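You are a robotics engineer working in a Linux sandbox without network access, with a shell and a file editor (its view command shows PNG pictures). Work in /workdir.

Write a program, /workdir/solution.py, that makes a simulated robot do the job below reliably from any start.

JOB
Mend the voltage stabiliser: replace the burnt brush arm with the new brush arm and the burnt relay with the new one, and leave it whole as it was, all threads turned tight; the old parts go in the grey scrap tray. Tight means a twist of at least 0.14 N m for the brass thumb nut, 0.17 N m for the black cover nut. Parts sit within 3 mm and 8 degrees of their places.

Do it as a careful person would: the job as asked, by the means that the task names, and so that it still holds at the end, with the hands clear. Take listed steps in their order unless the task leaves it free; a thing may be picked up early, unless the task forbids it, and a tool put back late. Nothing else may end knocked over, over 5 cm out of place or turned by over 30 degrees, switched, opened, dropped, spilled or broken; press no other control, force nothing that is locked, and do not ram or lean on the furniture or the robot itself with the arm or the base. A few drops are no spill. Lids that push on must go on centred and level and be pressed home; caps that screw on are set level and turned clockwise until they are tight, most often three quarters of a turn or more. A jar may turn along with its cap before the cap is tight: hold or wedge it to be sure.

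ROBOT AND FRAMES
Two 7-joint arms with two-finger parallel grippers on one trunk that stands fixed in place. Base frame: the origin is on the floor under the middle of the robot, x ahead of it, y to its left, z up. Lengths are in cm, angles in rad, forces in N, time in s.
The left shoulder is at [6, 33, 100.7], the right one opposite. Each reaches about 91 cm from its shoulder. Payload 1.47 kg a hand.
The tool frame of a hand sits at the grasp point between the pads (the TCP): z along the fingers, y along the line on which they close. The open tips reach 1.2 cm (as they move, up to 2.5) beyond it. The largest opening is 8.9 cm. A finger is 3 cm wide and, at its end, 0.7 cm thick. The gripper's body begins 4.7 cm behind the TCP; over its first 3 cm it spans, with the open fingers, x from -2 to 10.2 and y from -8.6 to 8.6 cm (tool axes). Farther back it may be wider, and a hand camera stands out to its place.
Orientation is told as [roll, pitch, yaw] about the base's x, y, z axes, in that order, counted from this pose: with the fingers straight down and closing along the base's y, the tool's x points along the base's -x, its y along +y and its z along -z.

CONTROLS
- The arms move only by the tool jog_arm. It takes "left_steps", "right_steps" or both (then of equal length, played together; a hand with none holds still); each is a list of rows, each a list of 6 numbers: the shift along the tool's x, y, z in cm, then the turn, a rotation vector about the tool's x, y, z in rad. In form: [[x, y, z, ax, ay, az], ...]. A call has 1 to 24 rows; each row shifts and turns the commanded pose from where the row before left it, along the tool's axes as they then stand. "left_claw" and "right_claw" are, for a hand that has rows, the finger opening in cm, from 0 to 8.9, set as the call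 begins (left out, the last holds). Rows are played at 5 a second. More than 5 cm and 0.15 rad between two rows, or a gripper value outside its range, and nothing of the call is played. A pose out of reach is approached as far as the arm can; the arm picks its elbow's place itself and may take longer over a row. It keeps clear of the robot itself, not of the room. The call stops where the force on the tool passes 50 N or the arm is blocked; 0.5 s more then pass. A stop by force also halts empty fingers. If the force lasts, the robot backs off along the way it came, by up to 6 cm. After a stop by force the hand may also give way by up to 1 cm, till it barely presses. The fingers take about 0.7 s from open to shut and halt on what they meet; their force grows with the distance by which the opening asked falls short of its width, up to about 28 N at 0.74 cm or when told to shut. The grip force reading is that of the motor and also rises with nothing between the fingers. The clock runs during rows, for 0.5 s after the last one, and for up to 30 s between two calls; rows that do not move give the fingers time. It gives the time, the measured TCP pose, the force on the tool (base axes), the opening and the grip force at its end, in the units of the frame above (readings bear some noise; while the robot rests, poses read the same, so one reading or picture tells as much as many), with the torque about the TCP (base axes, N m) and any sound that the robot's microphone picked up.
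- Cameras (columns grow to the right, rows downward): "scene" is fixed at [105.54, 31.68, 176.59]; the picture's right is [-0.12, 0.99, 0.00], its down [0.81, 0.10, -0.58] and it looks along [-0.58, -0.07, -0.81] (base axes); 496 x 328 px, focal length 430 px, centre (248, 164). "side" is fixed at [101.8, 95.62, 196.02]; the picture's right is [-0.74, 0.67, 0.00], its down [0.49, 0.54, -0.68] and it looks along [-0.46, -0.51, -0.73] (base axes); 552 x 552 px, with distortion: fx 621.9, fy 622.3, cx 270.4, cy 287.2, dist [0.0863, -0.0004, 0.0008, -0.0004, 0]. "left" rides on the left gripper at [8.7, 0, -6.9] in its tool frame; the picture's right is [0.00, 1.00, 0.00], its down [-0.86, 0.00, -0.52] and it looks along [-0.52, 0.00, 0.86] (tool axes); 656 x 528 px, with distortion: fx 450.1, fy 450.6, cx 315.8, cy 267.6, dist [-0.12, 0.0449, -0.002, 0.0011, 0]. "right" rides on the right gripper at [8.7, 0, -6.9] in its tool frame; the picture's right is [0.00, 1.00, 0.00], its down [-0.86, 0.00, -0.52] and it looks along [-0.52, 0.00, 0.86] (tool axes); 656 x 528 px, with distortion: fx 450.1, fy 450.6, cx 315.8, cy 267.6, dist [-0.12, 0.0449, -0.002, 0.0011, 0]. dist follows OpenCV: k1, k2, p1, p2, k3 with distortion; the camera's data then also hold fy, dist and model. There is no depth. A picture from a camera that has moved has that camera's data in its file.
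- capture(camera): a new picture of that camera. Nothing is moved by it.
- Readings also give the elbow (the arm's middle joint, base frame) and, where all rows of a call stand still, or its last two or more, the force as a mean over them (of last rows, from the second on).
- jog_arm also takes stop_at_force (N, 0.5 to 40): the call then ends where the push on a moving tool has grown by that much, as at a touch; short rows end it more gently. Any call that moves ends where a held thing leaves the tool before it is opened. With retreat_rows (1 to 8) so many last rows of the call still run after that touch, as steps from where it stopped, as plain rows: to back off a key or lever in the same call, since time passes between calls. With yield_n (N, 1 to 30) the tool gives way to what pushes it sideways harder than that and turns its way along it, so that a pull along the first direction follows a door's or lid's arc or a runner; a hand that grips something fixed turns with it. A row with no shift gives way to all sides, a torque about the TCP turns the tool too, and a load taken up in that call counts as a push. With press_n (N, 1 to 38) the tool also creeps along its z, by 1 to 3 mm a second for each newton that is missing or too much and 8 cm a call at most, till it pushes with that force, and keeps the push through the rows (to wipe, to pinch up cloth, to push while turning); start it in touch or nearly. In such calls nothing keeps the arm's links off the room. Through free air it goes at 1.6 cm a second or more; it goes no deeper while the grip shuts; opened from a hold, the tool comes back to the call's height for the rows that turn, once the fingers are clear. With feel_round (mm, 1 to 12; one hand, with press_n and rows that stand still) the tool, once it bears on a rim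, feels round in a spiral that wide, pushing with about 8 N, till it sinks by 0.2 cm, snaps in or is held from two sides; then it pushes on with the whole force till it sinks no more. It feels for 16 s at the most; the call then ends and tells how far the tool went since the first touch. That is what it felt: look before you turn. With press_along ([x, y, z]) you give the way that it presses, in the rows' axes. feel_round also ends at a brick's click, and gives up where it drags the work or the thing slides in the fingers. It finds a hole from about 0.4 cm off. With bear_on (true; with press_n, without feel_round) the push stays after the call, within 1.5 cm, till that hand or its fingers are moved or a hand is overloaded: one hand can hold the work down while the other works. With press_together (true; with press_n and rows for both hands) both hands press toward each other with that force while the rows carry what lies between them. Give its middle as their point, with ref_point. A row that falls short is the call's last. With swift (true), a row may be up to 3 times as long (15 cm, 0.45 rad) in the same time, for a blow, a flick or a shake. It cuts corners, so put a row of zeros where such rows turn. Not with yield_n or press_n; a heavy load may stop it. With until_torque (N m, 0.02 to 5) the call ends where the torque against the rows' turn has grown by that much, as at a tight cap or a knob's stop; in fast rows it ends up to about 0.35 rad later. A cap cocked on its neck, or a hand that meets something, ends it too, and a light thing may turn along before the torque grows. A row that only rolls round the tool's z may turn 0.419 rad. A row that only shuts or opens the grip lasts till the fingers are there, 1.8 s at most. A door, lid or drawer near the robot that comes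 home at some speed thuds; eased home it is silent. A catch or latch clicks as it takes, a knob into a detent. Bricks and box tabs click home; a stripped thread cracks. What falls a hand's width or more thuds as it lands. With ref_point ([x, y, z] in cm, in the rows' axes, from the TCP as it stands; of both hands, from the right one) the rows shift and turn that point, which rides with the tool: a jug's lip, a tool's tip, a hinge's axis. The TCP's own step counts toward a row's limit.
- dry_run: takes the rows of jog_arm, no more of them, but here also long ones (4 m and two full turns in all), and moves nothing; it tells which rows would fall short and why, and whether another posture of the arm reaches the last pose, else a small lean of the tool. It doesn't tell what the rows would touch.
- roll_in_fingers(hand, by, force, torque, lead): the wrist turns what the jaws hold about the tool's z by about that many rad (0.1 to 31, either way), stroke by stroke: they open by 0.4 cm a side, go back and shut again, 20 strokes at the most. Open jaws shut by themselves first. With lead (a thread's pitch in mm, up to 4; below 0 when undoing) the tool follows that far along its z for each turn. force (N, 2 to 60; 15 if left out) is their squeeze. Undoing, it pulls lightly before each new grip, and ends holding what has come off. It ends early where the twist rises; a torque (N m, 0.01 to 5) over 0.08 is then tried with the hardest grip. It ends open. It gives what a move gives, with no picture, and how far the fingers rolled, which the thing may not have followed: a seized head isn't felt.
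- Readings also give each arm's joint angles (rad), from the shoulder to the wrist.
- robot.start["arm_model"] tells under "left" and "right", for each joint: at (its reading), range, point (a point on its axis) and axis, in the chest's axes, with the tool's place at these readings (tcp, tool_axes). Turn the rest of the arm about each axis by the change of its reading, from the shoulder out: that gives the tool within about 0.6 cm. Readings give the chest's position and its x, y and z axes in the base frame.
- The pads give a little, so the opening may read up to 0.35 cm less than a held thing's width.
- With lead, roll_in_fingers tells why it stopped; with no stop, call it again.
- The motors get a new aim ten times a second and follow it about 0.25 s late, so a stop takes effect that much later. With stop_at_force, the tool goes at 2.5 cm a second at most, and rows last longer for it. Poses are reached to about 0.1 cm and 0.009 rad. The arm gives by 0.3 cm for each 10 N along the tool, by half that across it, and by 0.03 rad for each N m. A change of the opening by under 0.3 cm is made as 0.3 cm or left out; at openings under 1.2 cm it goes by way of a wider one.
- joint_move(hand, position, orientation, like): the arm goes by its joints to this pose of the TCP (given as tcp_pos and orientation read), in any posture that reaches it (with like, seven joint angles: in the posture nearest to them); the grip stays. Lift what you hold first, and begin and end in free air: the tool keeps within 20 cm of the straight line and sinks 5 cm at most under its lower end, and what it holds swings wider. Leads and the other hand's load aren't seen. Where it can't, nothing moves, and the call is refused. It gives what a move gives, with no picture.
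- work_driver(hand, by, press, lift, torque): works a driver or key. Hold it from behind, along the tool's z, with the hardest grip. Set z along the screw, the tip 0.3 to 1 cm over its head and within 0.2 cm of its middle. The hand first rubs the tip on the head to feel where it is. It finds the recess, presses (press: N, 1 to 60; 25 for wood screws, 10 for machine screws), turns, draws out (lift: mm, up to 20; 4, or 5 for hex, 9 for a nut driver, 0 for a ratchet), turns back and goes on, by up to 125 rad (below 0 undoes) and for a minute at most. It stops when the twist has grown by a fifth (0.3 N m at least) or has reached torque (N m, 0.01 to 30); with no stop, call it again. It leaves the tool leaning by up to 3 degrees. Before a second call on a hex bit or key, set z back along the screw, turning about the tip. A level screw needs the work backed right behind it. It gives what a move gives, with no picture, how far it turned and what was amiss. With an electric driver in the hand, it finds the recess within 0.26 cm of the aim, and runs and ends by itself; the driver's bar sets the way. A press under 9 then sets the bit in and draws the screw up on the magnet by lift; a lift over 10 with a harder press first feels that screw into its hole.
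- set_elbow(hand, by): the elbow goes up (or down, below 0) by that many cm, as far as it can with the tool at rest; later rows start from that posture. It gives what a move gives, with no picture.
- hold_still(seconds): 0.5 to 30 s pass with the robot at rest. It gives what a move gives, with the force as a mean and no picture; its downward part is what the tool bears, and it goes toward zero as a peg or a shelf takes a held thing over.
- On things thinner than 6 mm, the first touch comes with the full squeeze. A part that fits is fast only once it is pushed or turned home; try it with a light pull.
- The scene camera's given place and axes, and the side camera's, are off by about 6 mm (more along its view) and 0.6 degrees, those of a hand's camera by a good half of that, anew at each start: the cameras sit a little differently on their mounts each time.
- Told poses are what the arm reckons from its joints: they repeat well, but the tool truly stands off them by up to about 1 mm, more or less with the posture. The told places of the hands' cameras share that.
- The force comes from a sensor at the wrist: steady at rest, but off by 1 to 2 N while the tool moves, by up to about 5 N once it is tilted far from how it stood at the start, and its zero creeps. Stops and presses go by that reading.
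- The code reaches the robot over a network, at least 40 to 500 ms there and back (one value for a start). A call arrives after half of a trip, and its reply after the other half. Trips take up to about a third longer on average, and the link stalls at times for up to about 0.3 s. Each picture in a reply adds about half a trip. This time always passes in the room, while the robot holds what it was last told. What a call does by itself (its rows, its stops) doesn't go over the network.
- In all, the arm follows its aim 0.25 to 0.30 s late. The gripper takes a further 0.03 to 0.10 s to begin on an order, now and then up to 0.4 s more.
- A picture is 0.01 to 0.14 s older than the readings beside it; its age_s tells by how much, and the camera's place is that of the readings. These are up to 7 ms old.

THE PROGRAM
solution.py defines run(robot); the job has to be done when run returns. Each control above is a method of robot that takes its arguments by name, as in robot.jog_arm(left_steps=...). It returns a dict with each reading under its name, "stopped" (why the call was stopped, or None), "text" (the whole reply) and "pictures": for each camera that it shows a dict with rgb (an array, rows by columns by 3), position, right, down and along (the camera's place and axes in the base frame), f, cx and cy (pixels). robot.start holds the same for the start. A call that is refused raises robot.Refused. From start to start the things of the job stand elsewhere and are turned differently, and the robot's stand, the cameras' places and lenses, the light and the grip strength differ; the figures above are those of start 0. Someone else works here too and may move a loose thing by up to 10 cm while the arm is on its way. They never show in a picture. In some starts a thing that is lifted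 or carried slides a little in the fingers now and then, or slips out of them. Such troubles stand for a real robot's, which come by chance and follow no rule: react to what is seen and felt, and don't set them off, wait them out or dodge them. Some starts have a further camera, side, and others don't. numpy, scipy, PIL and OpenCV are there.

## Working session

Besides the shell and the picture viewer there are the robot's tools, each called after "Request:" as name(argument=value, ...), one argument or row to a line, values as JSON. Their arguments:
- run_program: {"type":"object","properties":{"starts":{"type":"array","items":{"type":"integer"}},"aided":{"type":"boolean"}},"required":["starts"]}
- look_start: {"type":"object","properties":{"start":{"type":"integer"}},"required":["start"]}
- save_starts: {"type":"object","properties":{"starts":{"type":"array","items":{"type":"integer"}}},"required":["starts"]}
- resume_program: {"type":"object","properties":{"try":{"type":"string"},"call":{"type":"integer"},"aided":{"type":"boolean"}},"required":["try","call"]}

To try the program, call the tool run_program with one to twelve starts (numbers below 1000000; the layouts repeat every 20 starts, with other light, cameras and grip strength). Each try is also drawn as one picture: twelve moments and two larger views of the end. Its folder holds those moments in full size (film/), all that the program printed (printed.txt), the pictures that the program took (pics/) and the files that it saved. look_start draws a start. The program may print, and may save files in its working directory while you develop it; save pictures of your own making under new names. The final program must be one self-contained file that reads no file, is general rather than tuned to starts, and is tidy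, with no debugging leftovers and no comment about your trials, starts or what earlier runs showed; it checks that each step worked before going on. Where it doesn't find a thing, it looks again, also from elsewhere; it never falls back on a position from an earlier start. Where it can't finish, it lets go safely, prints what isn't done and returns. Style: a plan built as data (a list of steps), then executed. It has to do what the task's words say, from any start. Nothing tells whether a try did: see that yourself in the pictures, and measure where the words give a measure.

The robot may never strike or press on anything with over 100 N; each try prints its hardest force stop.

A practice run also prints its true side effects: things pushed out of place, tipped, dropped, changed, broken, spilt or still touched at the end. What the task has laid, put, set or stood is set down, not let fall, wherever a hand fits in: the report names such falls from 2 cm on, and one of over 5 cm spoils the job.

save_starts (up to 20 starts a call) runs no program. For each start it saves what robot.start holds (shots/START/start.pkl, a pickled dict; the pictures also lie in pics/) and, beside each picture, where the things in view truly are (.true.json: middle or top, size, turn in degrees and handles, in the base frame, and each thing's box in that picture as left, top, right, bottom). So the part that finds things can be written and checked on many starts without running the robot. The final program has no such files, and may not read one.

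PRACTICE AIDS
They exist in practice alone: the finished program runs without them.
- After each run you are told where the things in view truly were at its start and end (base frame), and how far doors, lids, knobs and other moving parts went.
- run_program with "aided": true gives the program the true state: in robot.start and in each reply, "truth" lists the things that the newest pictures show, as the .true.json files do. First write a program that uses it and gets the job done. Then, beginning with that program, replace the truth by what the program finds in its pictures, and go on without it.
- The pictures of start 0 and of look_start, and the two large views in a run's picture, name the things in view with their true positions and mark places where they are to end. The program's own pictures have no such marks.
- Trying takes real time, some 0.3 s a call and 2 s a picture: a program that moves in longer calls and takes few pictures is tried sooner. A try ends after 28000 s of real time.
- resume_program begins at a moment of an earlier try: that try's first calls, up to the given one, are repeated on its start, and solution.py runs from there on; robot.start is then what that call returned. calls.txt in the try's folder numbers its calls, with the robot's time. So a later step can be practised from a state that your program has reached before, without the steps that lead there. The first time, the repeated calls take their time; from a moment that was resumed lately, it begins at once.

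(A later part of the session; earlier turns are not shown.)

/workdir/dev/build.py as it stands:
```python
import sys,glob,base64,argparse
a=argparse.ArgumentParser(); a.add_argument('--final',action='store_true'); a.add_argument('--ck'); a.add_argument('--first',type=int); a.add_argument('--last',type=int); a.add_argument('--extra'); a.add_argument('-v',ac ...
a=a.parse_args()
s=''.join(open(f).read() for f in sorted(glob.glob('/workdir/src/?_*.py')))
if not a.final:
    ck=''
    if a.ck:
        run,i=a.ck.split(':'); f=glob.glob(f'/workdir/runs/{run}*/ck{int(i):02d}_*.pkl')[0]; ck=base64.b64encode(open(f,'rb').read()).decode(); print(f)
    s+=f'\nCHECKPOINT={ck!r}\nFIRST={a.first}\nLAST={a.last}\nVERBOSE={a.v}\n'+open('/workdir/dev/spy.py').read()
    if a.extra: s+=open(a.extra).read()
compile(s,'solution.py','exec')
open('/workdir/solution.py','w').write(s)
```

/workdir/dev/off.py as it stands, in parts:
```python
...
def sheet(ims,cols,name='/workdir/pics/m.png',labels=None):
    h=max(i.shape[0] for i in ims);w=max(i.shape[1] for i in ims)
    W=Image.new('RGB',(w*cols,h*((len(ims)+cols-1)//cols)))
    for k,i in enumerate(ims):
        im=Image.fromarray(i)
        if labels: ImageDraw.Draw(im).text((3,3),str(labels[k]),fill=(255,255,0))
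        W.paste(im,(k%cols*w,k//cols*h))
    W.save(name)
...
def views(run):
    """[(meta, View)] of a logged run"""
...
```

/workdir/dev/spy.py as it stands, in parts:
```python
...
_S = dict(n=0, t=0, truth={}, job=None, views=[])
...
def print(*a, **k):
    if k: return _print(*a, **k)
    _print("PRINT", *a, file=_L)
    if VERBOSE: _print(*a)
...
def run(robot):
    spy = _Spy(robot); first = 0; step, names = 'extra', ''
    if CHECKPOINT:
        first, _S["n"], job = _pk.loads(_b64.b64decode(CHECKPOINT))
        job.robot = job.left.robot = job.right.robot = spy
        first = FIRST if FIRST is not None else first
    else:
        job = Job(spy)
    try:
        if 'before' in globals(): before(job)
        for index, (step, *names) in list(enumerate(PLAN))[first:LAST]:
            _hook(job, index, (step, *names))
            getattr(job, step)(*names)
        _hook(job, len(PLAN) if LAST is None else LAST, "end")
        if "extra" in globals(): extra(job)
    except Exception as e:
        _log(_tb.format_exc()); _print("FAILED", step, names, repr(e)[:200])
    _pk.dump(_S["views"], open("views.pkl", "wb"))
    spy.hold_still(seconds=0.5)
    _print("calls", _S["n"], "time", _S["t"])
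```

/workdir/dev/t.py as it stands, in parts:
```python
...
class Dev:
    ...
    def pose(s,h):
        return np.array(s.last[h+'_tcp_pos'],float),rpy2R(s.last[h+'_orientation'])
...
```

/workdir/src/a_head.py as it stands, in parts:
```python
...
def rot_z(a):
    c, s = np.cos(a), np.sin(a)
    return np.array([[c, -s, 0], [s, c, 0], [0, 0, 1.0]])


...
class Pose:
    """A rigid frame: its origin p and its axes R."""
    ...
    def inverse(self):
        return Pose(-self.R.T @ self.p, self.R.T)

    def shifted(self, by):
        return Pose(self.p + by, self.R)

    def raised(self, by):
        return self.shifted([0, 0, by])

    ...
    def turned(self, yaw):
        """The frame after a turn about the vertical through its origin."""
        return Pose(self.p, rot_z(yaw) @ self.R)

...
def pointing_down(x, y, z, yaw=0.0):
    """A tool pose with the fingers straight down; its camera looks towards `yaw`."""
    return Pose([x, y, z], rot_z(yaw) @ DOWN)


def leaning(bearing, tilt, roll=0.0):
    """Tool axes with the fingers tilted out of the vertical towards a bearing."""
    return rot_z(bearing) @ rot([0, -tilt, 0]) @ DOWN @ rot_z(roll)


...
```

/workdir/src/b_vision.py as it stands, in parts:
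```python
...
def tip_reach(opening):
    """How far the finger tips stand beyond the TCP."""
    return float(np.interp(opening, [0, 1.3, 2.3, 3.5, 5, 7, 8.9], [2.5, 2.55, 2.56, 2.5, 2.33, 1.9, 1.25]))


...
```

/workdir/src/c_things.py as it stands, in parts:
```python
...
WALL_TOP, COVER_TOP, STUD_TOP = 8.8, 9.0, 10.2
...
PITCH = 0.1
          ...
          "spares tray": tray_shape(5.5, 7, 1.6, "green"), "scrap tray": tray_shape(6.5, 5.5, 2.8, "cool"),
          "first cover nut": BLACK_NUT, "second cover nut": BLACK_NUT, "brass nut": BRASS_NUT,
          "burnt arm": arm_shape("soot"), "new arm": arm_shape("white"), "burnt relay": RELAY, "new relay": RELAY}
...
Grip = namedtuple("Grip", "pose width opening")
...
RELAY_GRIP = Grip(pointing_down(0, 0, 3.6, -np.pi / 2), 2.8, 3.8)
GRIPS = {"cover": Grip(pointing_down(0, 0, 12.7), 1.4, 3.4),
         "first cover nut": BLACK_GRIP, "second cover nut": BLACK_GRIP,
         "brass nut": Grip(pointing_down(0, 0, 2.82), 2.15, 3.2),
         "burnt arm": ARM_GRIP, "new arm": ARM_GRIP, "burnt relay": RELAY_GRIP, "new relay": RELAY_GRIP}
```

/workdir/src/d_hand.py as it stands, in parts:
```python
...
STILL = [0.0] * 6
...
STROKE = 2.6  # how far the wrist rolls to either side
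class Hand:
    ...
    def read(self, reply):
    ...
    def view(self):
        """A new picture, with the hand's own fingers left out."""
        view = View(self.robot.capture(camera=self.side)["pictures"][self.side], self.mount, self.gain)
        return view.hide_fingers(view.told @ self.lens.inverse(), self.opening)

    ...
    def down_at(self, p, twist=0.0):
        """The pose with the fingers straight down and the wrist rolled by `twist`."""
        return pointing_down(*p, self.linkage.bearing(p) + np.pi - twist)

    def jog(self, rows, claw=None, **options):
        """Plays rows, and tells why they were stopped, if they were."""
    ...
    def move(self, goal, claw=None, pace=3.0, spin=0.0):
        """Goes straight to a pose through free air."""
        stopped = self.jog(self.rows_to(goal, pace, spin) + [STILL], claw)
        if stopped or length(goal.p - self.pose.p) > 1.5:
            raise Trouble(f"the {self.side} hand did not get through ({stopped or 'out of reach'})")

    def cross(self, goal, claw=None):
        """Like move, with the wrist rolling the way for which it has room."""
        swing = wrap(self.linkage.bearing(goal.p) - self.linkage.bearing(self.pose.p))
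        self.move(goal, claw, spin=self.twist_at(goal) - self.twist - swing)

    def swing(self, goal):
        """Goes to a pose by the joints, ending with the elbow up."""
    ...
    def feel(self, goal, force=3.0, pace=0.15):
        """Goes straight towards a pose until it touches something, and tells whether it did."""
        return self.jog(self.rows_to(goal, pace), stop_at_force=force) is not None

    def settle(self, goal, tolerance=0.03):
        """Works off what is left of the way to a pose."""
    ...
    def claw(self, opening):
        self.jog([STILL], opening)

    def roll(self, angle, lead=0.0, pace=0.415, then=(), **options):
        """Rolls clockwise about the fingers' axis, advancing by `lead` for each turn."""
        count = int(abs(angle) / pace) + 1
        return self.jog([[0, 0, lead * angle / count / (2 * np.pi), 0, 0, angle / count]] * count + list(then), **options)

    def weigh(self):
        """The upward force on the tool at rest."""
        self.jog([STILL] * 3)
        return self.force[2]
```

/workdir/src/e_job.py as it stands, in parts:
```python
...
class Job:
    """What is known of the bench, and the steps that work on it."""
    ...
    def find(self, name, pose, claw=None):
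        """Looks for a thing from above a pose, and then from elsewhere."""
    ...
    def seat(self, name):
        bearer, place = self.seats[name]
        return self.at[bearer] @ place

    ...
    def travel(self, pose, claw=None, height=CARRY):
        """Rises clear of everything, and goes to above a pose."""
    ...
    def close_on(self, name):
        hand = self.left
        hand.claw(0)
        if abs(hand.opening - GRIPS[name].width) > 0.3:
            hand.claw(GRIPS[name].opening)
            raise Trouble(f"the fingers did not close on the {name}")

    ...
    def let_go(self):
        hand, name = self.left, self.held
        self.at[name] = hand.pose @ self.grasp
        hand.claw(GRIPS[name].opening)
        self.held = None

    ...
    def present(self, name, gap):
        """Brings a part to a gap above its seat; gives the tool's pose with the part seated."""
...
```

```bash
cd /workdir/dev; grep -v "TRUE [vrg]\|TRUE b[lu]" ../runs/016_start3/log.txt | sed -n '/^STEP 12/,/^STEP 14/p' | cut -c1-165 | head -75; cat > g14.py <<'E'
from off import *
V=[v for v in views(sys.argv[1]) if v.m['n'] in eval(sys.argv[2])]
c=eval(sys.argv[3]) if len(sys.argv)>3 else (180,230,270); z=420/c[2]
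sheet([np.clip(cv2.resize(v.rgb[c[1]:c[1]+c[2],c[0]:c[0]+c[2]],None,fx=z,fy=z,interpolation=cv2.INTER_CUBIC if z>1 else cv2.INTER_AREA),0,255).astype(np.uint8) for v in V[:9]],3,labels=[v.m['n'] for v in V])
E
```

```text
STEP 12 ('fit_arm',) call 254 t502.8 bench 75.89 mount [-0.0949, -0.0124, -0.7329, -0.004, -0.0011, -0.0035]
  #255 t504.5 jog_arm steps=5:[1.89,0,-7.03,0,0,0.0] -> l p[60.88,-17.95,93.86] F[0.2,0.4,-0.8] Tz-0.02 w2.74 q3,7=0.021,-0.024  
  #256 t506.8 jog_arm steps=8:[-17.65,-0.3,-2.65,-0.06,-0.25,0.49] claw=6.0 -> l p[51.08,-2.68,93.91] F[0.4,-0.3,-0.9] Tz0.02 w6.04 q3,7=0.106,-0.571  
  #257 t506.8 capture camera=left ->   
     match new arm n5 (50.79,-1.80,77.29 y-72.3 t0.0) -> (50.81,-1.80,77.29 y-72.4 t0.0) g0.95
  #258 t508.9 jog_arm steps=5:[0.05,-0.04,11.04,0,0,-0.0] claw=2.7 -> l p[51.12,-2.79,82.83] F[0.4,0.4,-0.5] Tz0.0 w2.74 q3,7=0.103,-0.546  
  #259 t508.9 capture camera=left ->   
     match new arm n5 (50.81,-1.80,77.29 y-72.4 t0.0) -> (50.80,-1.77,77.29 y-72.3 t0.0) g0.95
  #260 t511.1 jog_arm steps=6:[-0.06,0,2.76,0,0.01,-0.0] stop_at_force=6 -> l p[51.12,-2.72,80.09] F[0.5,-0.1,-0.5] Tz0.01 w2.74 q3,7=0.101,-0.541  
  #261 t512.0 jog_arm steps=1:[0,0.02,0.02,0,0,-0.0] -> l p[51.11,-2.71,80.07] F[-0.1,0.4,-0.5] Tz0.02 w2.74 q3,7=0.105,-0.55  
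  #262 t512.9 jog_arm steps=1:[0.01,0.01,0,0,0,-0.0] -> l p[51.12,-2.7,80.08] F[0.3,0.1,-0.4] Tz0.01 w2.74 q3,7=0.105,-0.55  
  #263 t513.8 jog_arm steps=1:[0.01,0.01,0.01,0,0,-0.0] -> l p[51.15,-2.72,80.09] F[0.3,0.0,-0.3] Tz0.01 w2.74 q3,7=0.099,-0.534  
  #264 t514.7 jog_arm steps=1:[-0.01,0.02,0.01,0,0,0.0] -> l p[51.13,-2.72,80.07] F[0.8,-0.2,-0.4] Tz0.01 w2.74 q3,7=0.101,-0.541  
  #265 t515.6 jog_arm steps=1:[0,0.01,0,0,0,-0.0] -> l p[51.08,-2.71,80.06] F[0.6,-0.2,-0.4] Tz0.01 w2.74 q3,7=0.105,-0.548  
  #266 t517.0 jog_arm steps=1:[0,0,0,0,0,0.0] claw=0.0 -> l p[51.02,-2.72,80.09] F[0.55,-0.17,-0.43] Tz0.01 w1.6 q3,7=0.106,-0.548  
  #267 t517.0 capture camera=left ->   
       TRUE new brush arm 51.2 -3.2 77.6 -72.0 0
     match new arm n5 (50.80,-1.77,77.29 y-72.3 t0.0) -> (50.68,-1.78,77.29 y-72.4 t0.0) g0.87
  #268 t519.0 jog_arm steps=5:[0.01,0,-1.5,0,0,0.0] -> l p[51.05,-2.72,81.54] F[0.3,-0.2,-1.1] Tz0.0 w1.6 q3,7=0.11,-0.55  
  #269 t521.3 jog_arm steps=8:[0.06,0.02,-12.35,0,0,0.0] -> l p[51.03,-2.75,93.86] F[0.2,0.3,-0.8] Tz0.0 w1.6 q3,7=0.131,-0.562  
  #270 t524.6 jog_arm steps=13:[-34.19,-2.78,-0.23,0,0,0.55] -> l p[51.8,32.02,93.98] F[0.5,0.1,-0.7] Tz0.01 w1.6 q3,7=-0.101,-1.789  
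  #271 t524.6 capture camera=left ->   
       TRUE new brush arm 51.7 31.5 91.5 -103.0 0
     match chassis n5 (51.24,30.55,75.89 y-103.7 t0.0) -> (51.23,30.51,75.89 y-103.7 t0.0) g0.90
  #272 t526.6 jog_arm steps=5:[0.04,-0.11,6.11,0,0,0.01] -> l p[51.95,31.9,87.89] F[0.4,0.2,-0.7] Tz0.0 w1.6 q3,7=-0.098,-1.805  
  #273 t526.6 capture camera=left ->   
       TRUE new brush arm 51.9 31.4 85.4 -104.0 0
     match new arm n1 (52.19,32.84,85.08 y-104.0 t0.0) -> (52.16,32.75,85.16 y-104.0 t0.7) g0.87
     match chassis n5 (51.23,30.51,75.89 y-103.7 t0.0) -> (51.24,30.53,75.89 y-103.7 t0.0) g0.69
  #274 t528.5 jog_arm steps=4:[-0.04,0.06,1.02,0,0,-0.0] -> l p[51.9,31.87,86.81] F[0.7,0.2,-0.9] Tz0.01 w1.6 q3,7=-0.096,-1.806  
  #275 t529.4 jog_arm steps=1:[-0.06,0.02,-0.05,0,0,-0.0] -> l p[51.85,32.03,86.9] F[0.0,0.0,-1.1] Tz0.01 w1.6 q3,7=-0.098,-1.801  
  #276 t530.3 jog_arm steps=1:[0.05,-0.04,0.02,0,0,0.0] -> l p[51.9,31.82,86.93] F[0.6,0.2,-0.7] Tz0.01 w1.6 q3,7=-0.096,-1.798  
  #277 t531.2 jog_arm steps=1:[-0.07,0.02,0.04,0,0,0.0] -> l p[51.88,32.03,86.83] F[0.6,-0.1,-0.5] Tz0.01 w1.6 q3,7=-0.098,-1.82  
  #278 t532.1 jog_arm steps=1:[0.04,-0.02,-0.02,0,0,-0.0] -> l p[51.97,31.94,86.84] F[0.6,0.0,-1.0] Tz0.01 w1.6 q3,7=-0.098,-1.799  
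  #279 t533.0 jog_arm steps=1:[0.01,0.04,-0.01,0,0,0.0] -> l p[51.89,32.01,86.94] F[0.7,-0.2,-1.2] Tz0.0 w1.6 q3,7=-0.098,-1.815  
  #280 t533.0 capture camera=left ->   
       TRUE new brush arm 51.8 31.5 84.5 -104.0 0
  #281 t535.7 jog_arm steps=24:[0.03,-0.01,2.38,-0.01,0,-0.0] stop_at_force=3 -> l p[51.89,31.97,86.32] F[1.3,0.5,-0.3] Tz0.0 w1.6 q3,7=-0.096,-1.81 STOP stopped in 
  #282 t537.0 jog_arm steps=3:[0,0,0,0,0,0.0] -> l p[51.89,31.97,86.33] F[0.92,0.31,-0.36] Tz0.01 w1.6 q3,7=-0.096,-1.81  
PRINT arm touch at [-0.    0.02  2.05] -0.36 [ 0.92  0.31 -0.36]
  #283 t537.0 capture camera=left ->   
       TRUE new brush arm 51.8 31.5 83.9 -104.0 0
  #284 t538.3 jog_arm steps=1:[0,0,0,0,0,0.0] claw=2.7 -> l p[51.89,31.97,86.33] F[0.52,0.11,-0.48] Tz0.01 w2.74 q3,7=-0.096,-1.81  
STEP 13 ('screw_on', 'brass nut') call 284 t538.3 bench 75.89 mount [-0.0949, -0.0124, -0.7329, -0.004, -0.0011, -0.0035]
  #285 t540.0 jog_arm steps=5:[0.04,0.02,-7.56,0,0,0.0] -> l p[51.85,31.98,93.96] F[0.6,-0.1,-1.0] Tz0.01 w2.74 q3,7=-0.093,-1.798  
  #286 t544.0 jog_arm steps=16:[-5.91,-13.3,0.02,0,0,-2.09] claw=6.0 -> l p[59.0,48.07,93.8] F[0.3,0.2,-0.2] Tz0.01 w6.04 q3,7=-0.321,-0.079  
  #287 t544.0 capture camera=left ->   
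       TRUE new brush arm 51.9 31.6 83.0 -105.0 19
     match brass nut n5 (59.04,48.02,75.89 y15.8 t0.0) -> (58.99,47.92,75.89 y15.8 t0.0) g0.84
  #288 t546.2 jog_arm steps=6:[-0.03,0.09,12.29,0.01,0,0.0] claw=3.2 -> l p[58.93,47.87,81.44] F[0.8,0.2,-0.5] Tz0.01 w3.23 q3,7=-0.283,-0.112  
  #289 t546.2 capture camera=left ->   
     match brass nut n5 (58.99,47.92,75.89 y15.8 t0.0) -> (58.99,47.91,75.89 y15.8 t0.0) g0.63
  #290 t548.4 jog_arm steps=6:[0.07,-0.01,2.73,0,0,0.0] stop_at_force=6 -> l p[58.99,47.96,78.64] F[0.3,0.2,-0.8] Tz0.01 w3.23 q3,7=-0.265,-0.133  
  #291 t549.3 jog_arm steps=1:[-0.01,0.04,-0.06,0,0,0.0] -> l p[58.99,47.94,78.79] F[0.8,0.3,-0.7] Tz0.01 w3.23 q3,7=-0.265,-0.133  
  #292 t550.2 jog_arm steps=1:[0,0.02,0.06,0,0,0.0] -> l p[59.07,47.86,78.71] F[0.4,-0.1,-0.9] Tz0.01 w3.23 q3,7=-0.265,-0.127  
  #293 t551.1 jog_arm steps=1:[-0.04,-0.04,0,0,0,0.0] -> l p[58.98,47.95,78.71] F[0.6,0.4,-0.7] Tz0.01 w3.23 q3,7=-0.265,-0.129  
  #294 t552.0 jog_arm steps=1:[0,0.02,0,0,0,0.0] -> l p[58.95,47.92,78.71] F[0.6,0.1,-0.6] Tz0.01 w3.23 q3,7=-0.265,-0.133  
  #295 t552.9 jog_arm steps=1:[0.02,0.01,0,0,0,0.0] -> l p[59.04,47.85,78.74] F[0.4,0.4,-0.4] Tz0.01 w3.23 q3,7=-0.264,-0.131  
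  #296 t554.0 jog_arm steps=1:[0,0,0,0,0,0.0] claw=0.0 -> l p[59.03,47.85,78.73] F[0.27,0.24,-0.64] Tz0.01 w2.13 q3,7=-0.264,-0.131  
  #297 t554.0 capture camera=left ->   
       TRUE brass thumb nut 59.1 47.9 76.8 -17.0 1
     match brass nut n5 (58.99,47.91,75.89 y15.8 t0.0) -> (59.03,47.73,75.89 y15.8 t0.0) g0.83
  #298 t556.0 jog_arm steps=5:[0.01,0,-1.5,0,0,0.0] -> l p[59.02,47.87,80.16] F[0.6,0.1,-1.3] Tz0.0 w2.13 q3,7=-0.271,-0.122  
  #299 t558.3 jog_arm steps=8:[0.07,0,-13.73,0,0,0.0] -> l p[59.03,47.93,93.95] F[1.1,0.2,-1.2] Tz0.01 w2.13 q3,7=-0.304,-0.068  
  #300 t562.6 jog_arm steps=18:[-12.67,-2.87,0.08,0,0,-2.33] -> l p[52.28,32.87,93.89] F[0.4,0.3,-0.8] Tz0.01 w2.13 q3,7=-0.323,2.597  
  #301 t562.6 capture camera=left ->   
       TRUE brass thumb nut 52.3 32.9 91.9 116.0 1
     match chassis n5 (51.24,30.53,75.89 y-103.7 t0.0) -> (51.24,30.50,75.89 y-103.6 t0.0) g0.72
  #302 t564.5 jog_arm steps=4:[0.08,0.11,6.0,0,0,-0.01] -> l p[52.28,33.07,87.87] F[0.5,-0.3,-1.3] Tz0.01 w2.13 q3,7=-0.321,2.567  
  #303 t564.5 capture camera=left ->   
       TRUE brass thumb nut 52.3 33.1 85.9 116.0 1
     match brass nut n1 (52.34,33.01,85.06 y149.1 t0.6) -> (53.14,32.50,84.27 y149.1 t4.9) g0.58
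     match chassis n5 (51.24,30.50,75.89 y-103.6 t0.0) -> (51.29,30.55,75.89 y-103.6 t0.0) g0.51
  #304 t566.1 jog_arm steps=3:[-0.03,0.01,0.98,0,0,0.0] -> l p[52.3,33.07,86.84] F[0.6,0.0,-0.8] Tz0.02 w2.13 q3,7=-0.319,2.56  
  #305 t567.0 jog_arm steps=1:[-0.02,0,-0.05,0,0,0.0] -> l p[52.37,33.01,86.98] F[0.5,0.2,-1.0] Tz0.01 w2.13 q3,7=-0.318,2.56  
```

```bash
cd /workdir/dev; cat > x1.py <<'E'

def true_pose(job,name):
    job.left.view()
    T=[t for t in _S["views"][-1]["truth"] if t["name"]==name]
    return (T[0]['centre'],T[0]['yaw'],T[0]['tilt']) if T else None
def spiral(job,width,press,n=2,**k):
    h=job.left; t=_S['t']
    r=job.robot.jog_arm(left_steps=[STILL]*n,press_n=press,feel_round=width,**k); h.read(r)
    return round(_S['t']-t,1),' | '.join(l for l in r['text'].split('\n') if l and not l.startswith(("left_","right_","chest","time","left joints","right joints")))[:230]
def before(job):
    h=job.left
    GRIPS["new arm"]=Grip(pointing_down(0.6,0,2.72),1.6,2.7)
    goal=job.present("new arm",2.4)
    for dx,dy,dyaw in ((0,0,0),(0.15,0,0),(0,0.2,0),(-0.3,0,0),(0,-0.3,0),(0,0,0.04),(0,0,0)):
        g=goal.shifted([dx,dy,0]).turned(dyaw)
        h.move(g.raised(2.35),pace=0.5); p0=h.pose.p-goal.p
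        s=spiral(job,4,8)
        print((dx,dy,dyaw),p0,'->',h.pose.p-goal.p,h.force,s,true_pose(job,"new brush arm"),true_pose(job,"voltage stabiliser"))
        if (dx,dy,dyaw)==(0,0,0) and 'second' in locals(): break
        second=1
        h.jog([[0,0,-0.3,0,0,0]]*int((2.6-h.pose.p[2]+goal.p[2])/0.3+1),yield_n=2)
    job.let_go(); job.at["new arm"]=job.seat("new arm")
    goal=job.present("brass nut",1.6)
    for dx,dy,dyaw in ((0,0,0),(0.15,0,0),(0,0.2,0),(-0.3,0,0),(0,-0.3,0)):
        g=goal.shifted([dx,dy,0])
        h.move(g.raised(1.4),pace=0.5); p0=h.pose.p-goal.p
        s=spiral(job,4,8)
        print('nut',(dx,dy,dyaw),p0,'->',h.pose.p-goal.p,h.force,s,true_pose(job,"brass thumb nut"))
        h.roll(-0.3); h.jog([[0,0,-0.3,0,0,0]]*2+[STILL]*3); print('   off?',h.force,h.pose.p-goal.p)
        if h.force[2]<-3.5: h.roll(-0.15)
        h.jog([[0,0,-0.3,0,0,0]]*3)
E
python build.py --ck 016_start3:12 --last 12 --extra x1.py -v
```

```text
/workdir/runs/016_start3/ck12_254.pkl
```

Request:
resume_program(
  try="runs/016_start3",
  call=254,
  aided=true,
)

```text
start 3: the program ran to its end; ended at 509 s after 4 calls; force stops 0; side effects: none; picture: runs/017_start3/film.png
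truly, at the start (base frame, cm): voltage stabiliser middle [51.3, 30.6, 81.1], turned -104.0 degrees; new brush arm middle [51.3, -3.2, 77.6], turned -72.0 degrees; red steel cover middle [51.3, 30.6, 82.4], turned -104.0 degrees; new relay middle [57.0, -1.2, 78.9], turned -72.0 degrees; black cover nut middle [53.5, 22.9, 85.8], turned -104.0 degrees; black cover nut middle [49.1, 38.4, 85.8], turned -104.0 degrees; scrap top [59.5, -19.5, 76.4], turned -70.0 degrees; green spares tray middle [54.1, -2.1, 76.8], turned -72.0 degrees; grey scrap tray middle [59.5, -19.5, 77.4], turned -70.0 degrees; large screwdriver middle [86.0, 38.5, 77.1], turned -15.0 degrees; soldering iron cord middle [77.1, 33.5, 76.7]; iron temperature wheel middle [77.4, 64.6, 77.9], turned to 25.0 degrees (shut -125.0, open 125.0)
truly, at the end (base frame, cm): voltage stabiliser middle [51.3, 30.6, 81.1], turned -104.0 degrees; new brush arm middle [51.3, -3.2, 77.6], turned -72.0 degrees; red steel cover middle [51.1, 65.0, 81.6], turned -104.0 degrees; new relay middle [57.0, -1.2, 78.9], turned -72.0 degrees; brass thumb nut middle [59.1, 48.0, 76.7], turned -15.0 degrees; black cover nut middle [44.1, 49.0, 76.8], turned -17.0 degrees; black cover nut middle [51.1, 51.0, 76.8], turned -12.0 degrees; burnt brush arm middle [61.4, -18.5, 77.0], turned 136.0 degrees; burnt relay middle [49.4, 26.1, 80.6], turned -104.0 degrees; scrap top [59.5, -19.5, 76.4], turned -70.0 degrees; green spares tray middle [54.1, -2.1, 76.8], turned -72.0 degrees; grey scrap tray middle [59.5, -19.5, 77.4], turned -70.0 degrees; white solvent dish middle [74.0, -24.0, 77.7], turned -90.0 degrees; steel parts dish middle [82.0, -13.0, 77.0], turned -90.0 degrees
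truly, parts that move: iron temperature wheel turns from -125 (shut) to 125 (open) degrees: 25 at the start, 25 to 25 on the way, 25 at the end; nipper handle turns from 0 (shut) to 30 (open) degrees: 29.8 at the start, 29.8 to 29.8 on the way, 29.8 at the end; tweezer leaf turns from 0 (shut) to 3 (open) degrees: 3.2 at the start, 3.2 to 3.2 on the way, 3.2 at the end
FAILED extra  AttributeError("'NoneType' object has no attribute 'at'")
calls 258 time 508.5
```

```bash
cd /workdir/dev; sed -i "s/        if 'before' in globals(): before(job)/        _S['job'] = job\n        if 'before' in globals(): before(job)/" spy.py; python build.py --ck 016_start3:12 --last 12 --extra x1.py -v
```

```text
/workdir/runs/016_start3/ck12_254.pkl
```

Request:
resume_program(
  try="runs/016_start3",
  call=254,
  aided=true,
)

```text
start 3: the program ran to its end; ended at 758 s after 117 calls; force stops 0; side effects: vs arm nut is still touched; picture: runs/018_start3/film.png
truly, at the start (base frame, cm): voltage stabiliser middle [51.3, 30.6, 81.1], turned -104.0 degrees; new brush arm middle [51.3, -3.2, 77.6], turned -72.0 degrees; red steel cover middle [51.3, 30.6, 82.4], turned -104.0 degrees; new relay middle [57.0, -1.2, 78.9], turned -72.0 degrees; black cover nut middle [53.5, 22.9, 85.8], turned -104.0 degrees; black cover nut middle [49.1, 38.4, 85.8], turned -104.0 degrees; scrap top [59.5, -19.5, 76.4], turned -70.0 degrees; green spares tray middle [54.1, -2.1, 76.8], turned -72.0 degrees; grey scrap tray middle [59.5, -19.5, 77.4], turned -70.0 degrees; large screwdriver middle [86.0, 38.5, 77.1], turned -15.0 degrees; soldering iron cord middle [77.1, 33.5, 76.7]; iron temperature wheel middle [77.4, 64.6, 77.9], turned to 25.0 degrees (shut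 -125.0, open 125.0)
truly, at the end (base frame, cm): voltage stabiliser middle [51.2, 30.7, 81.1], turned -103.0 degrees; new brush arm middle [51.8, 31.5, 81.8], turned -104.0 degrees; red steel cover middle [51.1, 65.0, 81.6], turned -104.0 degrees; new relay middle [57.0, -1.2, 78.9], turned -72.0 degrees; brass thumb nut middle [52.4, 32.1, 85.4], turned 69.0 degrees; black cover nut middle [44.1, 49.0, 76.8], turned -17.0 degrees; black cover nut middle [51.1, 51.0, 76.8], turned -12.0 degrees; burnt brush arm middle [61.4, -18.5, 77.0], turned 136.0 degrees; burnt relay middle [49.3, 26.2, 80.6], turned -103.0 degrees; scrap top [59.5, -19.5, 76.4], turned -70.0 degrees; soldering iron cord middle [77.1, 33.5, 76.7]; large screwdriver middle [86.0, 38.5, 77.1], turned -15.0 degrees; green spares tray middle [54.1, -2.1, 76.8], turned -72.0 degrees; wire nippers middle [85.8, 43.7, 76.7], turned 5.0 degrees; nipper handle middle [86.6, 39.0, 77.8], turned to 29.8 degrees (shut 0.0, open 30.0); small screwdriver middle [88.3, 34.2, 76.7], turned -18.0 degrees
truly, parts that move: iron temperature wheel turns from -125 (shut) to 125 (open) degrees: 25 at the start, 25 to 25 on the way, 25 at the end; nipper handle turns from 0 (shut) to 30 (open) degrees: 29.8 at the start, 29.8 to 29.8 on the way, 29.8 at the end; tweezer leaf turns from 0 (shut) to 3 (open) degrees: 3.2 at the start, 3.2 to 3.2 on the way, 3.2 at the end
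  0.37] [ 0.02 -0.48  5.44] (7.2, 'the left tool went since the first touch: [-0.07, 0.46, -2.06] | stopped in row 2 (left hand): it sank and bears again, or is held from two sides; the commanded pose is now the measured one') ([51.8, 31.6, 81.8], -104.0, 0) ([51.2, 30.7, 81.1], -103.0, 0)
(0, 0, 0.04) [ 0.06 -0.02  2.38] -> [0.04 0.07 0.4 ] [-0.01  1.28  6.54] (18.9, 'the left tool went since the first touch: [0.0, 0.02, -0.04]') ([51.9, 31.5, 81.8], -104.0, 1) ([51.2, 30.7, 81.1], -103.0, 0)
(0, 0, 0) [0.06 0.02 2.36] -> [-0.02  0.08  0.38] [-0.28  0.34  3.92] (3.6, 'the left tool went since the first touch: [-0.08, 0.05, -2.0] | stopped in row 2 (left hand): it sank and bears again, or is held from two sides; the commanded pose is now the measured one') ([51.8, 31.5, 81.8], -104.0, 1) ([51.2, 30.7, 81.1], -103.0, 0)
nut (0, 0, 0) [ 0.04 -0.05  1.3 ] -> [-0.02 -0.04  0.39] [0.49 0.04 6.93] (17.8, 'the left tool went since the first touch: [-0.02, -0.02, -0.12]') ([52.2, 33.1, 83.8], 113.0, 0)
   off? [ 5.92  0.34 -1.98] [-0.19  0.02  0.42]
nut (0.15, 0, 0) [0.21 0.05 1.4 ] -> [-0.17  0.12  0.28] [-0.31 -0.32  6.06] (6.2, 'the left tool went since the first touch: [-0.41, 0.06, -0.63] | stopped in row 2 (left hand): it sank and bears again, or is held from two sides; the commanded pose is now the measured one') ([52.2, 33.1, 83.8], 104.0, 0)
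   off? [ 0.58  0.03 -1.03] [-0.15  0.11  0.89]
nut (0, 0.2, 0) [0.1  0.21 1.41] -> [-0.25  0.16  0.27] [0.17 0.14 5.98] (6.7, 'the left tool went since the first touch: [-0.34, -0.05, -0.63] | stopped in row 2 (left hand): it sank and bears again, or is held from two sides; the commanded pose is now the measured one') ([52.2, 33.1, 83.8], 81.0, 0)
   off? [ 0.65  0.1  -0.9 ] [-0.21  0.19  0.86]
nut (-0.3, 0, 0) [-0.2  -0.02  1.4 ] -> [-0.27  0.13  0.23] [-0.66  1.45  6.34] (8.4, 'the left tool went since the first touch: [-0.02, 0.0, -0.04] | stopped in row 2 (left hand): it sank and bears again, or is held from two sides; the commanded pose is now the measured one') ([52.2, 33.1, 83.8], 67.0, 0)
   off? [ 0.69  0.43 -0.97] [-0.26  0.1   0.83]
nut (0, -0.3, 0) [-0.04 -0.32  1.38] -> [-0.01 -0.96  0.27] [ 0.76 -0.15  6.49] (13.0, 'the left tool went since the first touch: [-0.04, -0.62, -0.55] | stopped in row 2 (left hand): it sank and bears again, or is held from two sides; the commanded pose is now the measured one') ([52.4, 32.0, 83.9], 46.0, 9)
   off? [ 7.59  3.47 -9.87] [ 0.06 -0.85  0.45]
calls 371 time 757.9
```

```bash
cd /workdir/dev; head -5 ../runs/018_start3/printed.txt | sed 's/the left tool went since the first touch//; s/stopped in row 2 (left hand)://; s/; the commanded pose is now the measured one//' | cut -c1-260;  grep  "TRUE brass\|TRUE new brush" ../runs/018_start3/log.txt | tr '\n' ';' | sed 's/ *TRUE//g'; grep match ../runs/018_start3/log.txt | tail -8;  python g14.py 018_start3 "range(268,400)"; grep -n capture ../runs/018_start3/log.txt | cut -d'#' -f2 | cut -d' ' -f1 | tr '\n' ' '
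```

```text
(0, 0, 0) [0.05 0.01 2.31] -> [-0.02  0.05  0.49] [0.63 0.51 6.61] (18.3, ': [-0.09, 0.02, 0.0]') ([51.9, 31.6, 81.9], -104.0, 3) ([51.3, 30.6, 81.1], -104.0, 0)
(0.15, 0, 0) [0.03 0.1  2.22] -> [-0.04  0.03  0.45] [-0.18 -0.34  6.86] (18.3, ': [-0.11, -0.04, -0.03]') ([51.8, 31.6, 81.9], -105.0, 2) ([51.2, 30.7, 81.1], -103.0, 0)
(0, 0.2, 0) [ 0.29 -0.2   2.72] -> [-0.01  0.22  0.42] [ 0.13 -0.41  6.13] (10.2, ': [-0.4, 0.44, -2.06] |  it sank and bears again, or is held from two sides') ([51.8, 31.6, 81.8], -104.0, 1) ([51.2, 30.7, 81.1], -103.0, 0)
(-0.3, 0, 0) [-0.29  0.07  2.48] -> [-0.02  0.09  0.42] [0.41 0.38 4.99] (5.8, ': [0.28, 0.02, -2.06] |  it sank and bears again, or is held from two sides') ([51.8, 31.6, 81.8], -105.0, 1) ([51.2, 30.7, 81.1], -103.0, 0)
(0, -0.3, 0) [ 0.03 -0.22  2.45] -> [-0.01  0.23  0.37] [ 0.02 -0.48  5.44] (7.2, ': [-0.07, 0.46, -2.06] |  it sank and bears again, or is held from two sides') ([51.8, 31.6, 81.8], -104.0, 0) ([51.2, 30.7, 81.1], -103.0, 0)
 new brush arm 51.3 -3.2 77.6 -72.0 0; brass thumb nut 59.1 48.0 76.7 -15.0 0; new brush arm 51.9 31.6 90.9 -104.0 3; new brush arm 51.8 31.5 84.7 -104.0 4; new brush arm 51.9 31.6 81.9 -104.0 3; new brush arm 51.8 31.6 81.9 -105.0 2; new brush arm 51.8 31.6 81.8 -104.0 1; new brush arm 51.8 31.6 81.8 -105.0 1; new brush arm 51.8 31.6 81.8 -104.0 0; new brush arm 51.9 31.5 81.8 -104.0 1; new brush arm 51.8 31.5 81.8 -104.0 1; brass thumb nut 59.1 47.9 76.8 -16.0 1; brass thumb nut 52.4 33.0 91.9 117.0 0; brass thumb nut 52.2 33.1 86.0 118.0 0; brass thumb nut 52.2 33.1 83.8 113.0 0; brass thumb nut 52.2 33.1 83.8 104.0 0; new brush arm 51.9 31.6 81.8 -104.0 1; brass thumb nut 52.2 33.1 83.8 81.0 0; new brush arm 51.8 31.6 81.8 -104.0 1; brass thumb nut 52.2 33.1 83.8 67.0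 0; brass thumb nut 52.4 32.0 83.9 46.0 9;     match new arm n1 (52.14,32.89,84.83 y-104.1 t0.1) -> (52.15,32.94,84.48 y-104.1 t3.4) g0.96
     match chassis n5 (51.22,30.49,75.89 y-103.7 t0.0) -> (51.26,30.56,75.89 y-103.7 t0.0) g0.74
     match brass nut n5 (59.04,48.02,75.89 y15.8 t0.0) -> (59.00,47.91,75.89 y15.8 t0.0) g0.85
     match brass nut n5 (59.00,47.91,75.89 y15.8 t0.0) -> (59.00,47.90,75.89 y15.8 t0.0) g0.66
     match brass nut n5 (59.00,47.90,75.89 y15.8 t0.0) -> (58.96,47.81,75.89 y15.8 t0.0) g0.75
     match chassis n5 (51.26,30.56,75.89 y-103.7 t0.0) -> (51.20,30.56,75.89 y-103.3 t0.0) g0.71
     match brass nut n1 (52.17,33.03,85.08 y149.4 t0.1) -> (52.16,33.03,85.05 y149.4 t2.0) g0.81
     match chassis n5 (51.20,30.56,75.89 y-103.3 t0.0) -> (51.19,30.56,75.89 y-103.3 t0.0) g0.57
257 259 267 271 273 282 283 287 288 292 293 297 298 302 303 307 308 312 313 317 319 327 331 333 342 348 354 360 366 
```

```bash
cd /workdir/dev; cat > x0.py <<'E'

def true_pose(job,name):
    job.left.view()
    T=[t for t in _S["views"][-1]["truth"] if t["name"]==name]
    return [(*t['centre'],t['yaw'],t['tilt']) for t in T]
def said(r): return ' | '.join(l for l in r['text'].split('\n') if l and not l.startswith(("left_","right_","chest","time","left joints","right joints"))).replace('the left tool went since the first touch','').replace('; the commanded pose is now the measured one','').replace('stopped in row 2 (left hand):','')[:200]
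def spiral(job,width,press,n=2,**k):
    h=job.left; t=_S['t']
    r=job.robot.jog_arm(left_steps=[STILL]*n,press_n=press,feel_round=width,**k); h.read(r)
    return round(_S['t']-t,1),said(r)
E
cat x0.py > x1.py; cat >> x1.py <<'E'
def _fit_arm(job):
    h=job.left
    GRIPS["new arm"]=Grip(pointing_down(0.6,0,2.72),1.6,2.7)
    goal=job.present("new arm",2.8)
    h.feel(goal.raised(-0.3),3,0.1)
    if h.pose.p[2]-goal.p[2]>1: print(spiral(job,4,8))
    print('arm',h.pose.p-goal.p,true_pose(job,"new brush arm"))
    job.let_go(); job.at["new arm"]=job.seat("new arm")
def _screw_on(job,name):
    h=job.left
    goal=job.present(name,1.8)
    h.feel(goal,3,0.1); print(name,'touch',h.pose.p-goal.p)
    if h.pose.p[2]-goal.p[2]>0.8: print(spiral(job,4,8),h.pose.p-goal.p)
    h.roll(STROKE-h.twist,PITCH); h.jog([[0,0,-0.25,0,0,0]]+[STILL]*3); print('  pull',h.force,h.pose.p-goal.p); h.jog([[0,0,0.25,0,0,0]])
    for k in range(12):
        h.claw(GRIPS[name].opening)
        if k==0: h.move(h.pose.shifted((goal.p-h.pose.p)*[1,1,0]+[0,0,goal.p[2]-h.pose.p[2]+0.3]))
        if name=="second cover nut":
            h.roll(-h.twist); t=_S['t']
            r=job.robot.roll_in_fingers(hand="left",by=31,force=28,torque=0.25,lead=1); h.read(r); print('  rif',_S['t']-t,said(r),h.pose.p-goal.p)
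            if k>=1: h.claw(0); break
            continue
        h.roll(-STROKE-h.twist); job.close_on(name)
        stopped=h.roll(STROKE-h.twist,PITCH,0.415 if k<3 or name!="brass nut" else 0.2,until_torque=0.08)
        print("  ",k,round(h.pose.p[2]-goal.p[2],2),h.force,h.torque[2],round(h.twist,2),bool(stopped))
        if stopped: break
    out=[]
    for k in range(14):
        h.jog([STILL]*2); out.append((round(h.twist,2),float(h.torque[2])))
        if abs(h.torque[2])>0.3: break
        h.roll(0.06)
    print('  tq',str(out).replace('np.float64',''))
    job.let_go(); job.at[name]=job.seat(name); print(true_pose(job,"brass thumb nut" if name[0]=='b' else "black cover nut"))
def _hold(job):
    hand, chassis, poses = job.right, job.at["chassis"], []
    for bearing, worth in ((-50, 1.0), (-130, 1.0), (-35, 0.5), (-22, 0.3)):
        for tilt in np.radians([60, 68, 52]):
            R = leaning(chassis.yaw + np.radians(bearing) + np.pi, tilt, np.pi / 2 * (1 if bearing > -90 else -1))
            lowest = min((R @ [0, y, tip_reach(0)] for y in (-0.6, 0.6)), key=lambda p: p[2])
            pose = Pose(chassis @ [6.9, -5.85, WALL_TOP] - lowest, R)
            poses.append((worth * min(hand.linkage.ease(pose), hand.linkage.ease(pose.raised(9)), 0.6), pose))
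    ease, pose = max(poses, key=lambda p: p[0])
    job.travel(job.left.down_at(job.at["brass nut"].p)); hand.claw(0); hand.swing(pose.raised(9)); hand.move(pose.raised(1.2), pace=2.0); hand.settle(pose.raised(1.2), 0.08)
    rest=hand.weigh(); hand.feel(pose.raised(-1),4)
    r=job.robot.jog_arm(right_steps=[STILL]*10,press_n=22,press_along=(hand.pose.R.T@[0,0,-1]).tolist(),bear_on=True); hand.read(r); print('hold',rest,hand.force,hand.pose.p-pose.p,said(r))
def _pull(job):
    h,name=job.left,"burnt relay"
    job.find("chassis",job.seat(name)@RELAY_GRIP.pose,3.8); job.at[name]=job.seat(name); goal=job.at[name]@RELAY_GRIP.pose
    h.move(goal.raised(2.8)); h.view(); print(h.feel(goal,6,0.5)); rest=h.weigh(); job.close_on(name)
    job.held,job.grasp=name,h.pose.inverse()@job.at[name]; z=h.pose.p[2]; out=[]
    for k in range(14):
        r=job.robot.jog_arm(left_steps=[[0,0,-0.1,0,0,0]]*2+[STILL]*2); h.read(r); out.append(f"{h.pose.p[2]-z:.2f} {h.force[2]-rest:.1f} R{r['right_contact_force'][2]:.0f}")
        if k>5 and h.force[2]-rest>-2: break
    print('pull',out,true_pose(job,"burnt relay"),true_pose(job,"voltage stabiliser"))
def _fit_relay(job):
    h,name=job.left,"new relay"
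    goal=job.present(name,1.6); rest=h.weigh()
    for dx,dy,dyaw in ((0,0,np.pi),(0.25,0,0),(0,0.25,0),(0,0,0.1),(0,0,0)):
        g=Pose(goal.p+[dx,dy,0],rot_z(dyaw)@goal.R)
        h.cross(g.raised(1.5)); h.feel(g.raised(-0.3),3,0.1); p=h.pose.p-goal.p
        s=spiral(job,4,8) if dx or dy else ''
        print('relay',dx,dy,round(dyaw,2),p,h.pose.p-goal.p,s,true_pose(job,"new relay"))
        if dyaw==np.pi: h.jog([STILL]*8,press_n=20); print('  pressed',h.pose.p-goal.p,h.force)
        if dx or dy or dyaw: h.jog([[0,0,-0.2,0,0,0]]*8,stop_at_force=12); print('  out',h.pose.p-goal.p,h.force)
    out=[]
    for k in range(14):
        out.append(f"{h.pose.p[2]-goal.p[2]:.2f} {h.weigh()-rest:.1f}")
        if h.force[2]-rest>36: break
        r=job.robot.jog_arm(left_steps=[[0,0,0.15,0,0,0]]); h.read(r); out.append(said(r))
    print(out,true_pose(job,"new relay")); job.let_go(); job.at[name]=job.seat(name)
Job.fit_arm,Job.screw_on,Job.hold_chassis,Job.pull_relay,Job.fit_relay=_fit_arm,_screw_on,_hold,_pull,_fit_relay
E
python build.py --ck 016_start3:12 --extra x1.py -v
```

```text
/workdir/runs/016_start3/ck12_254.pkl
```

Request:
resume_program(
  try="runs/016_start3",
  call=254,
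  aided=true,
)

```text
start 3: the program ran to its end; ended at 715 s after 127 calls; force stops 0; side effects: vs relay old is still touched; picture: runs/019_start3/film.png
truly, at the start (base frame, cm): voltage stabiliser middle [51.3, 30.6, 81.1], turned -104.0 degrees; new brush arm middle [51.3, -3.2, 77.6], turned -72.0 degrees; red steel cover middle [51.3, 30.6, 82.4], turned -104.0 degrees; new relay middle [57.0, -1.2, 78.9], turned -72.0 degrees; black cover nut middle [53.5, 22.9, 85.8], turned -104.0 degrees; black cover nut middle [49.1, 38.4, 85.8], turned -104.0 degrees; scrap top [59.5, -19.5, 76.4], turned -70.0 degrees; green spares tray middle [54.1, -2.1, 76.8], turned -72.0 degrees; grey scrap tray middle [59.5, -19.5, 77.4], turned -70.0 degrees; large screwdriver middle [86.0, 38.5, 77.1], turned -15.0 degrees; soldering iron cord middle [77.1, 33.5, 76.7]; iron temperature wheel middle [77.4, 64.6, 77.9], turned to 25.0 degrees (shut -125.0, open 125.0)
truly, at the end (base frame, cm): voltage stabiliser middle [51.3, 30.6, 81.1], turned -104.0 degrees; new brush arm middle [51.8, 31.5, 81.8], turned -107.0 degrees; red steel cover middle [51.1, 65.0, 81.6], turned -104.0 degrees; new relay middle [57.0, -1.2, 78.9], turned -72.0 degrees; brass thumb nut middle [52.3, 33.1, 83.7], turned 174.0 degrees; black cover nut middle [44.1, 49.0, 76.8], turned -17.0 degrees; black cover nut middle [51.1, 51.0, 76.8], turned -12.0 degrees; burnt brush arm middle [61.4, -18.5, 77.0], turned 136.0 degrees; burnt relay middle [49.4, 26.1, 91.6], turned -104.0 degrees; scrap top [59.5, -19.5, 76.4], turned -70.0 degrees; soldering iron cord middle [77.1, 33.5, 76.7]; green spares tray middle [54.1, -2.1, 76.8], turned -72.0 degrees; large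 screwdriver middle [86.0, 38.5, 77.1], turned -15.0 degrees; nipper handle middle [86.6, 39.0, 77.8], turned to 29.8 degrees (shut 0.0, open 30.0); small screwdriver middle [88.3, 34.2, 76.7], turned -18.0 degrees; wire nippers middle [85.8, 43.7, 76.7], turned 5.0 degrees
truly, parts that move: iron temperature wheel turns from -125 (shut) to 125 (open) degrees: 25 at the start, 25 to 25 on the way, 25 at the end; nipper handle turns from 0 (shut) to 30 (open) degrees: 29.8 at the start, 29.8 to 29.8 on the way, 29.8 at the end; tweezer leaf turns from 0 (shut) to 3 (open) degrees: 3.2 at the start, 3.2 to 3.2 on the way, 3.2 at the end
(19.5, ': [0.0, 0.03, 0.01]')
arm [0.04 0.08 0.01] [(51.9, 31.6, 81.8, -104.0, 1)]
brass nut touch [ 0.01 -0.02  1.07]
(17.9, ': [-0.03, 0.04, -0.12]') [-0.09  0.05  0.39]
  pull [ 5.67 -2.99 -0.65] [-0.08 -0.02  0.27]
   0 -0.11 [ 0.7 -5.7  1.8] 0.01 2.55 False
   1 -0.18 [-0.3 -0.8 -0.3] 0.0 -2.05 True
  tq [((-2.05), 0.01), ((-2.0), 0.01), ((-1.94), 0.01), ((-1.87), 0.01), ((-1.81), 0.0), ((-1.75), 0.0), ((-1.69), 0.02), ((-1.63), 0.03), ((-1.57), 0.03), ((-1.51), 0.01), ((-1.45), 0.01), ((-1.4), 0.01), ((-1.34), 0.02), ((-1.28), 0.01)]
[(52.3, 33.1, 83.7, 175.0, 0)]
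hold 2.17 [-3.96 -8.35 18.91] [-0.03  0.05 -0.01] 
False
pull ['0.00 -2.6 R22', '0.00 -6.7 R22', '0.00 -11.0 R22', '0.00 -15.3 R22', '0.07 -18.0 R22', '0.08 -21.2 R22', '1.28 -17.7 R21', '1.52 -0.2 R22'] [(49.3, 26.0, 82.1, -104.0, 0)] [(51.3, 30.6, 81.1, -104.0, 0)]
FAILED release_chassis [] Trouble('the right hand did not get through (out of reach)')
calls 381 time 714.8
```

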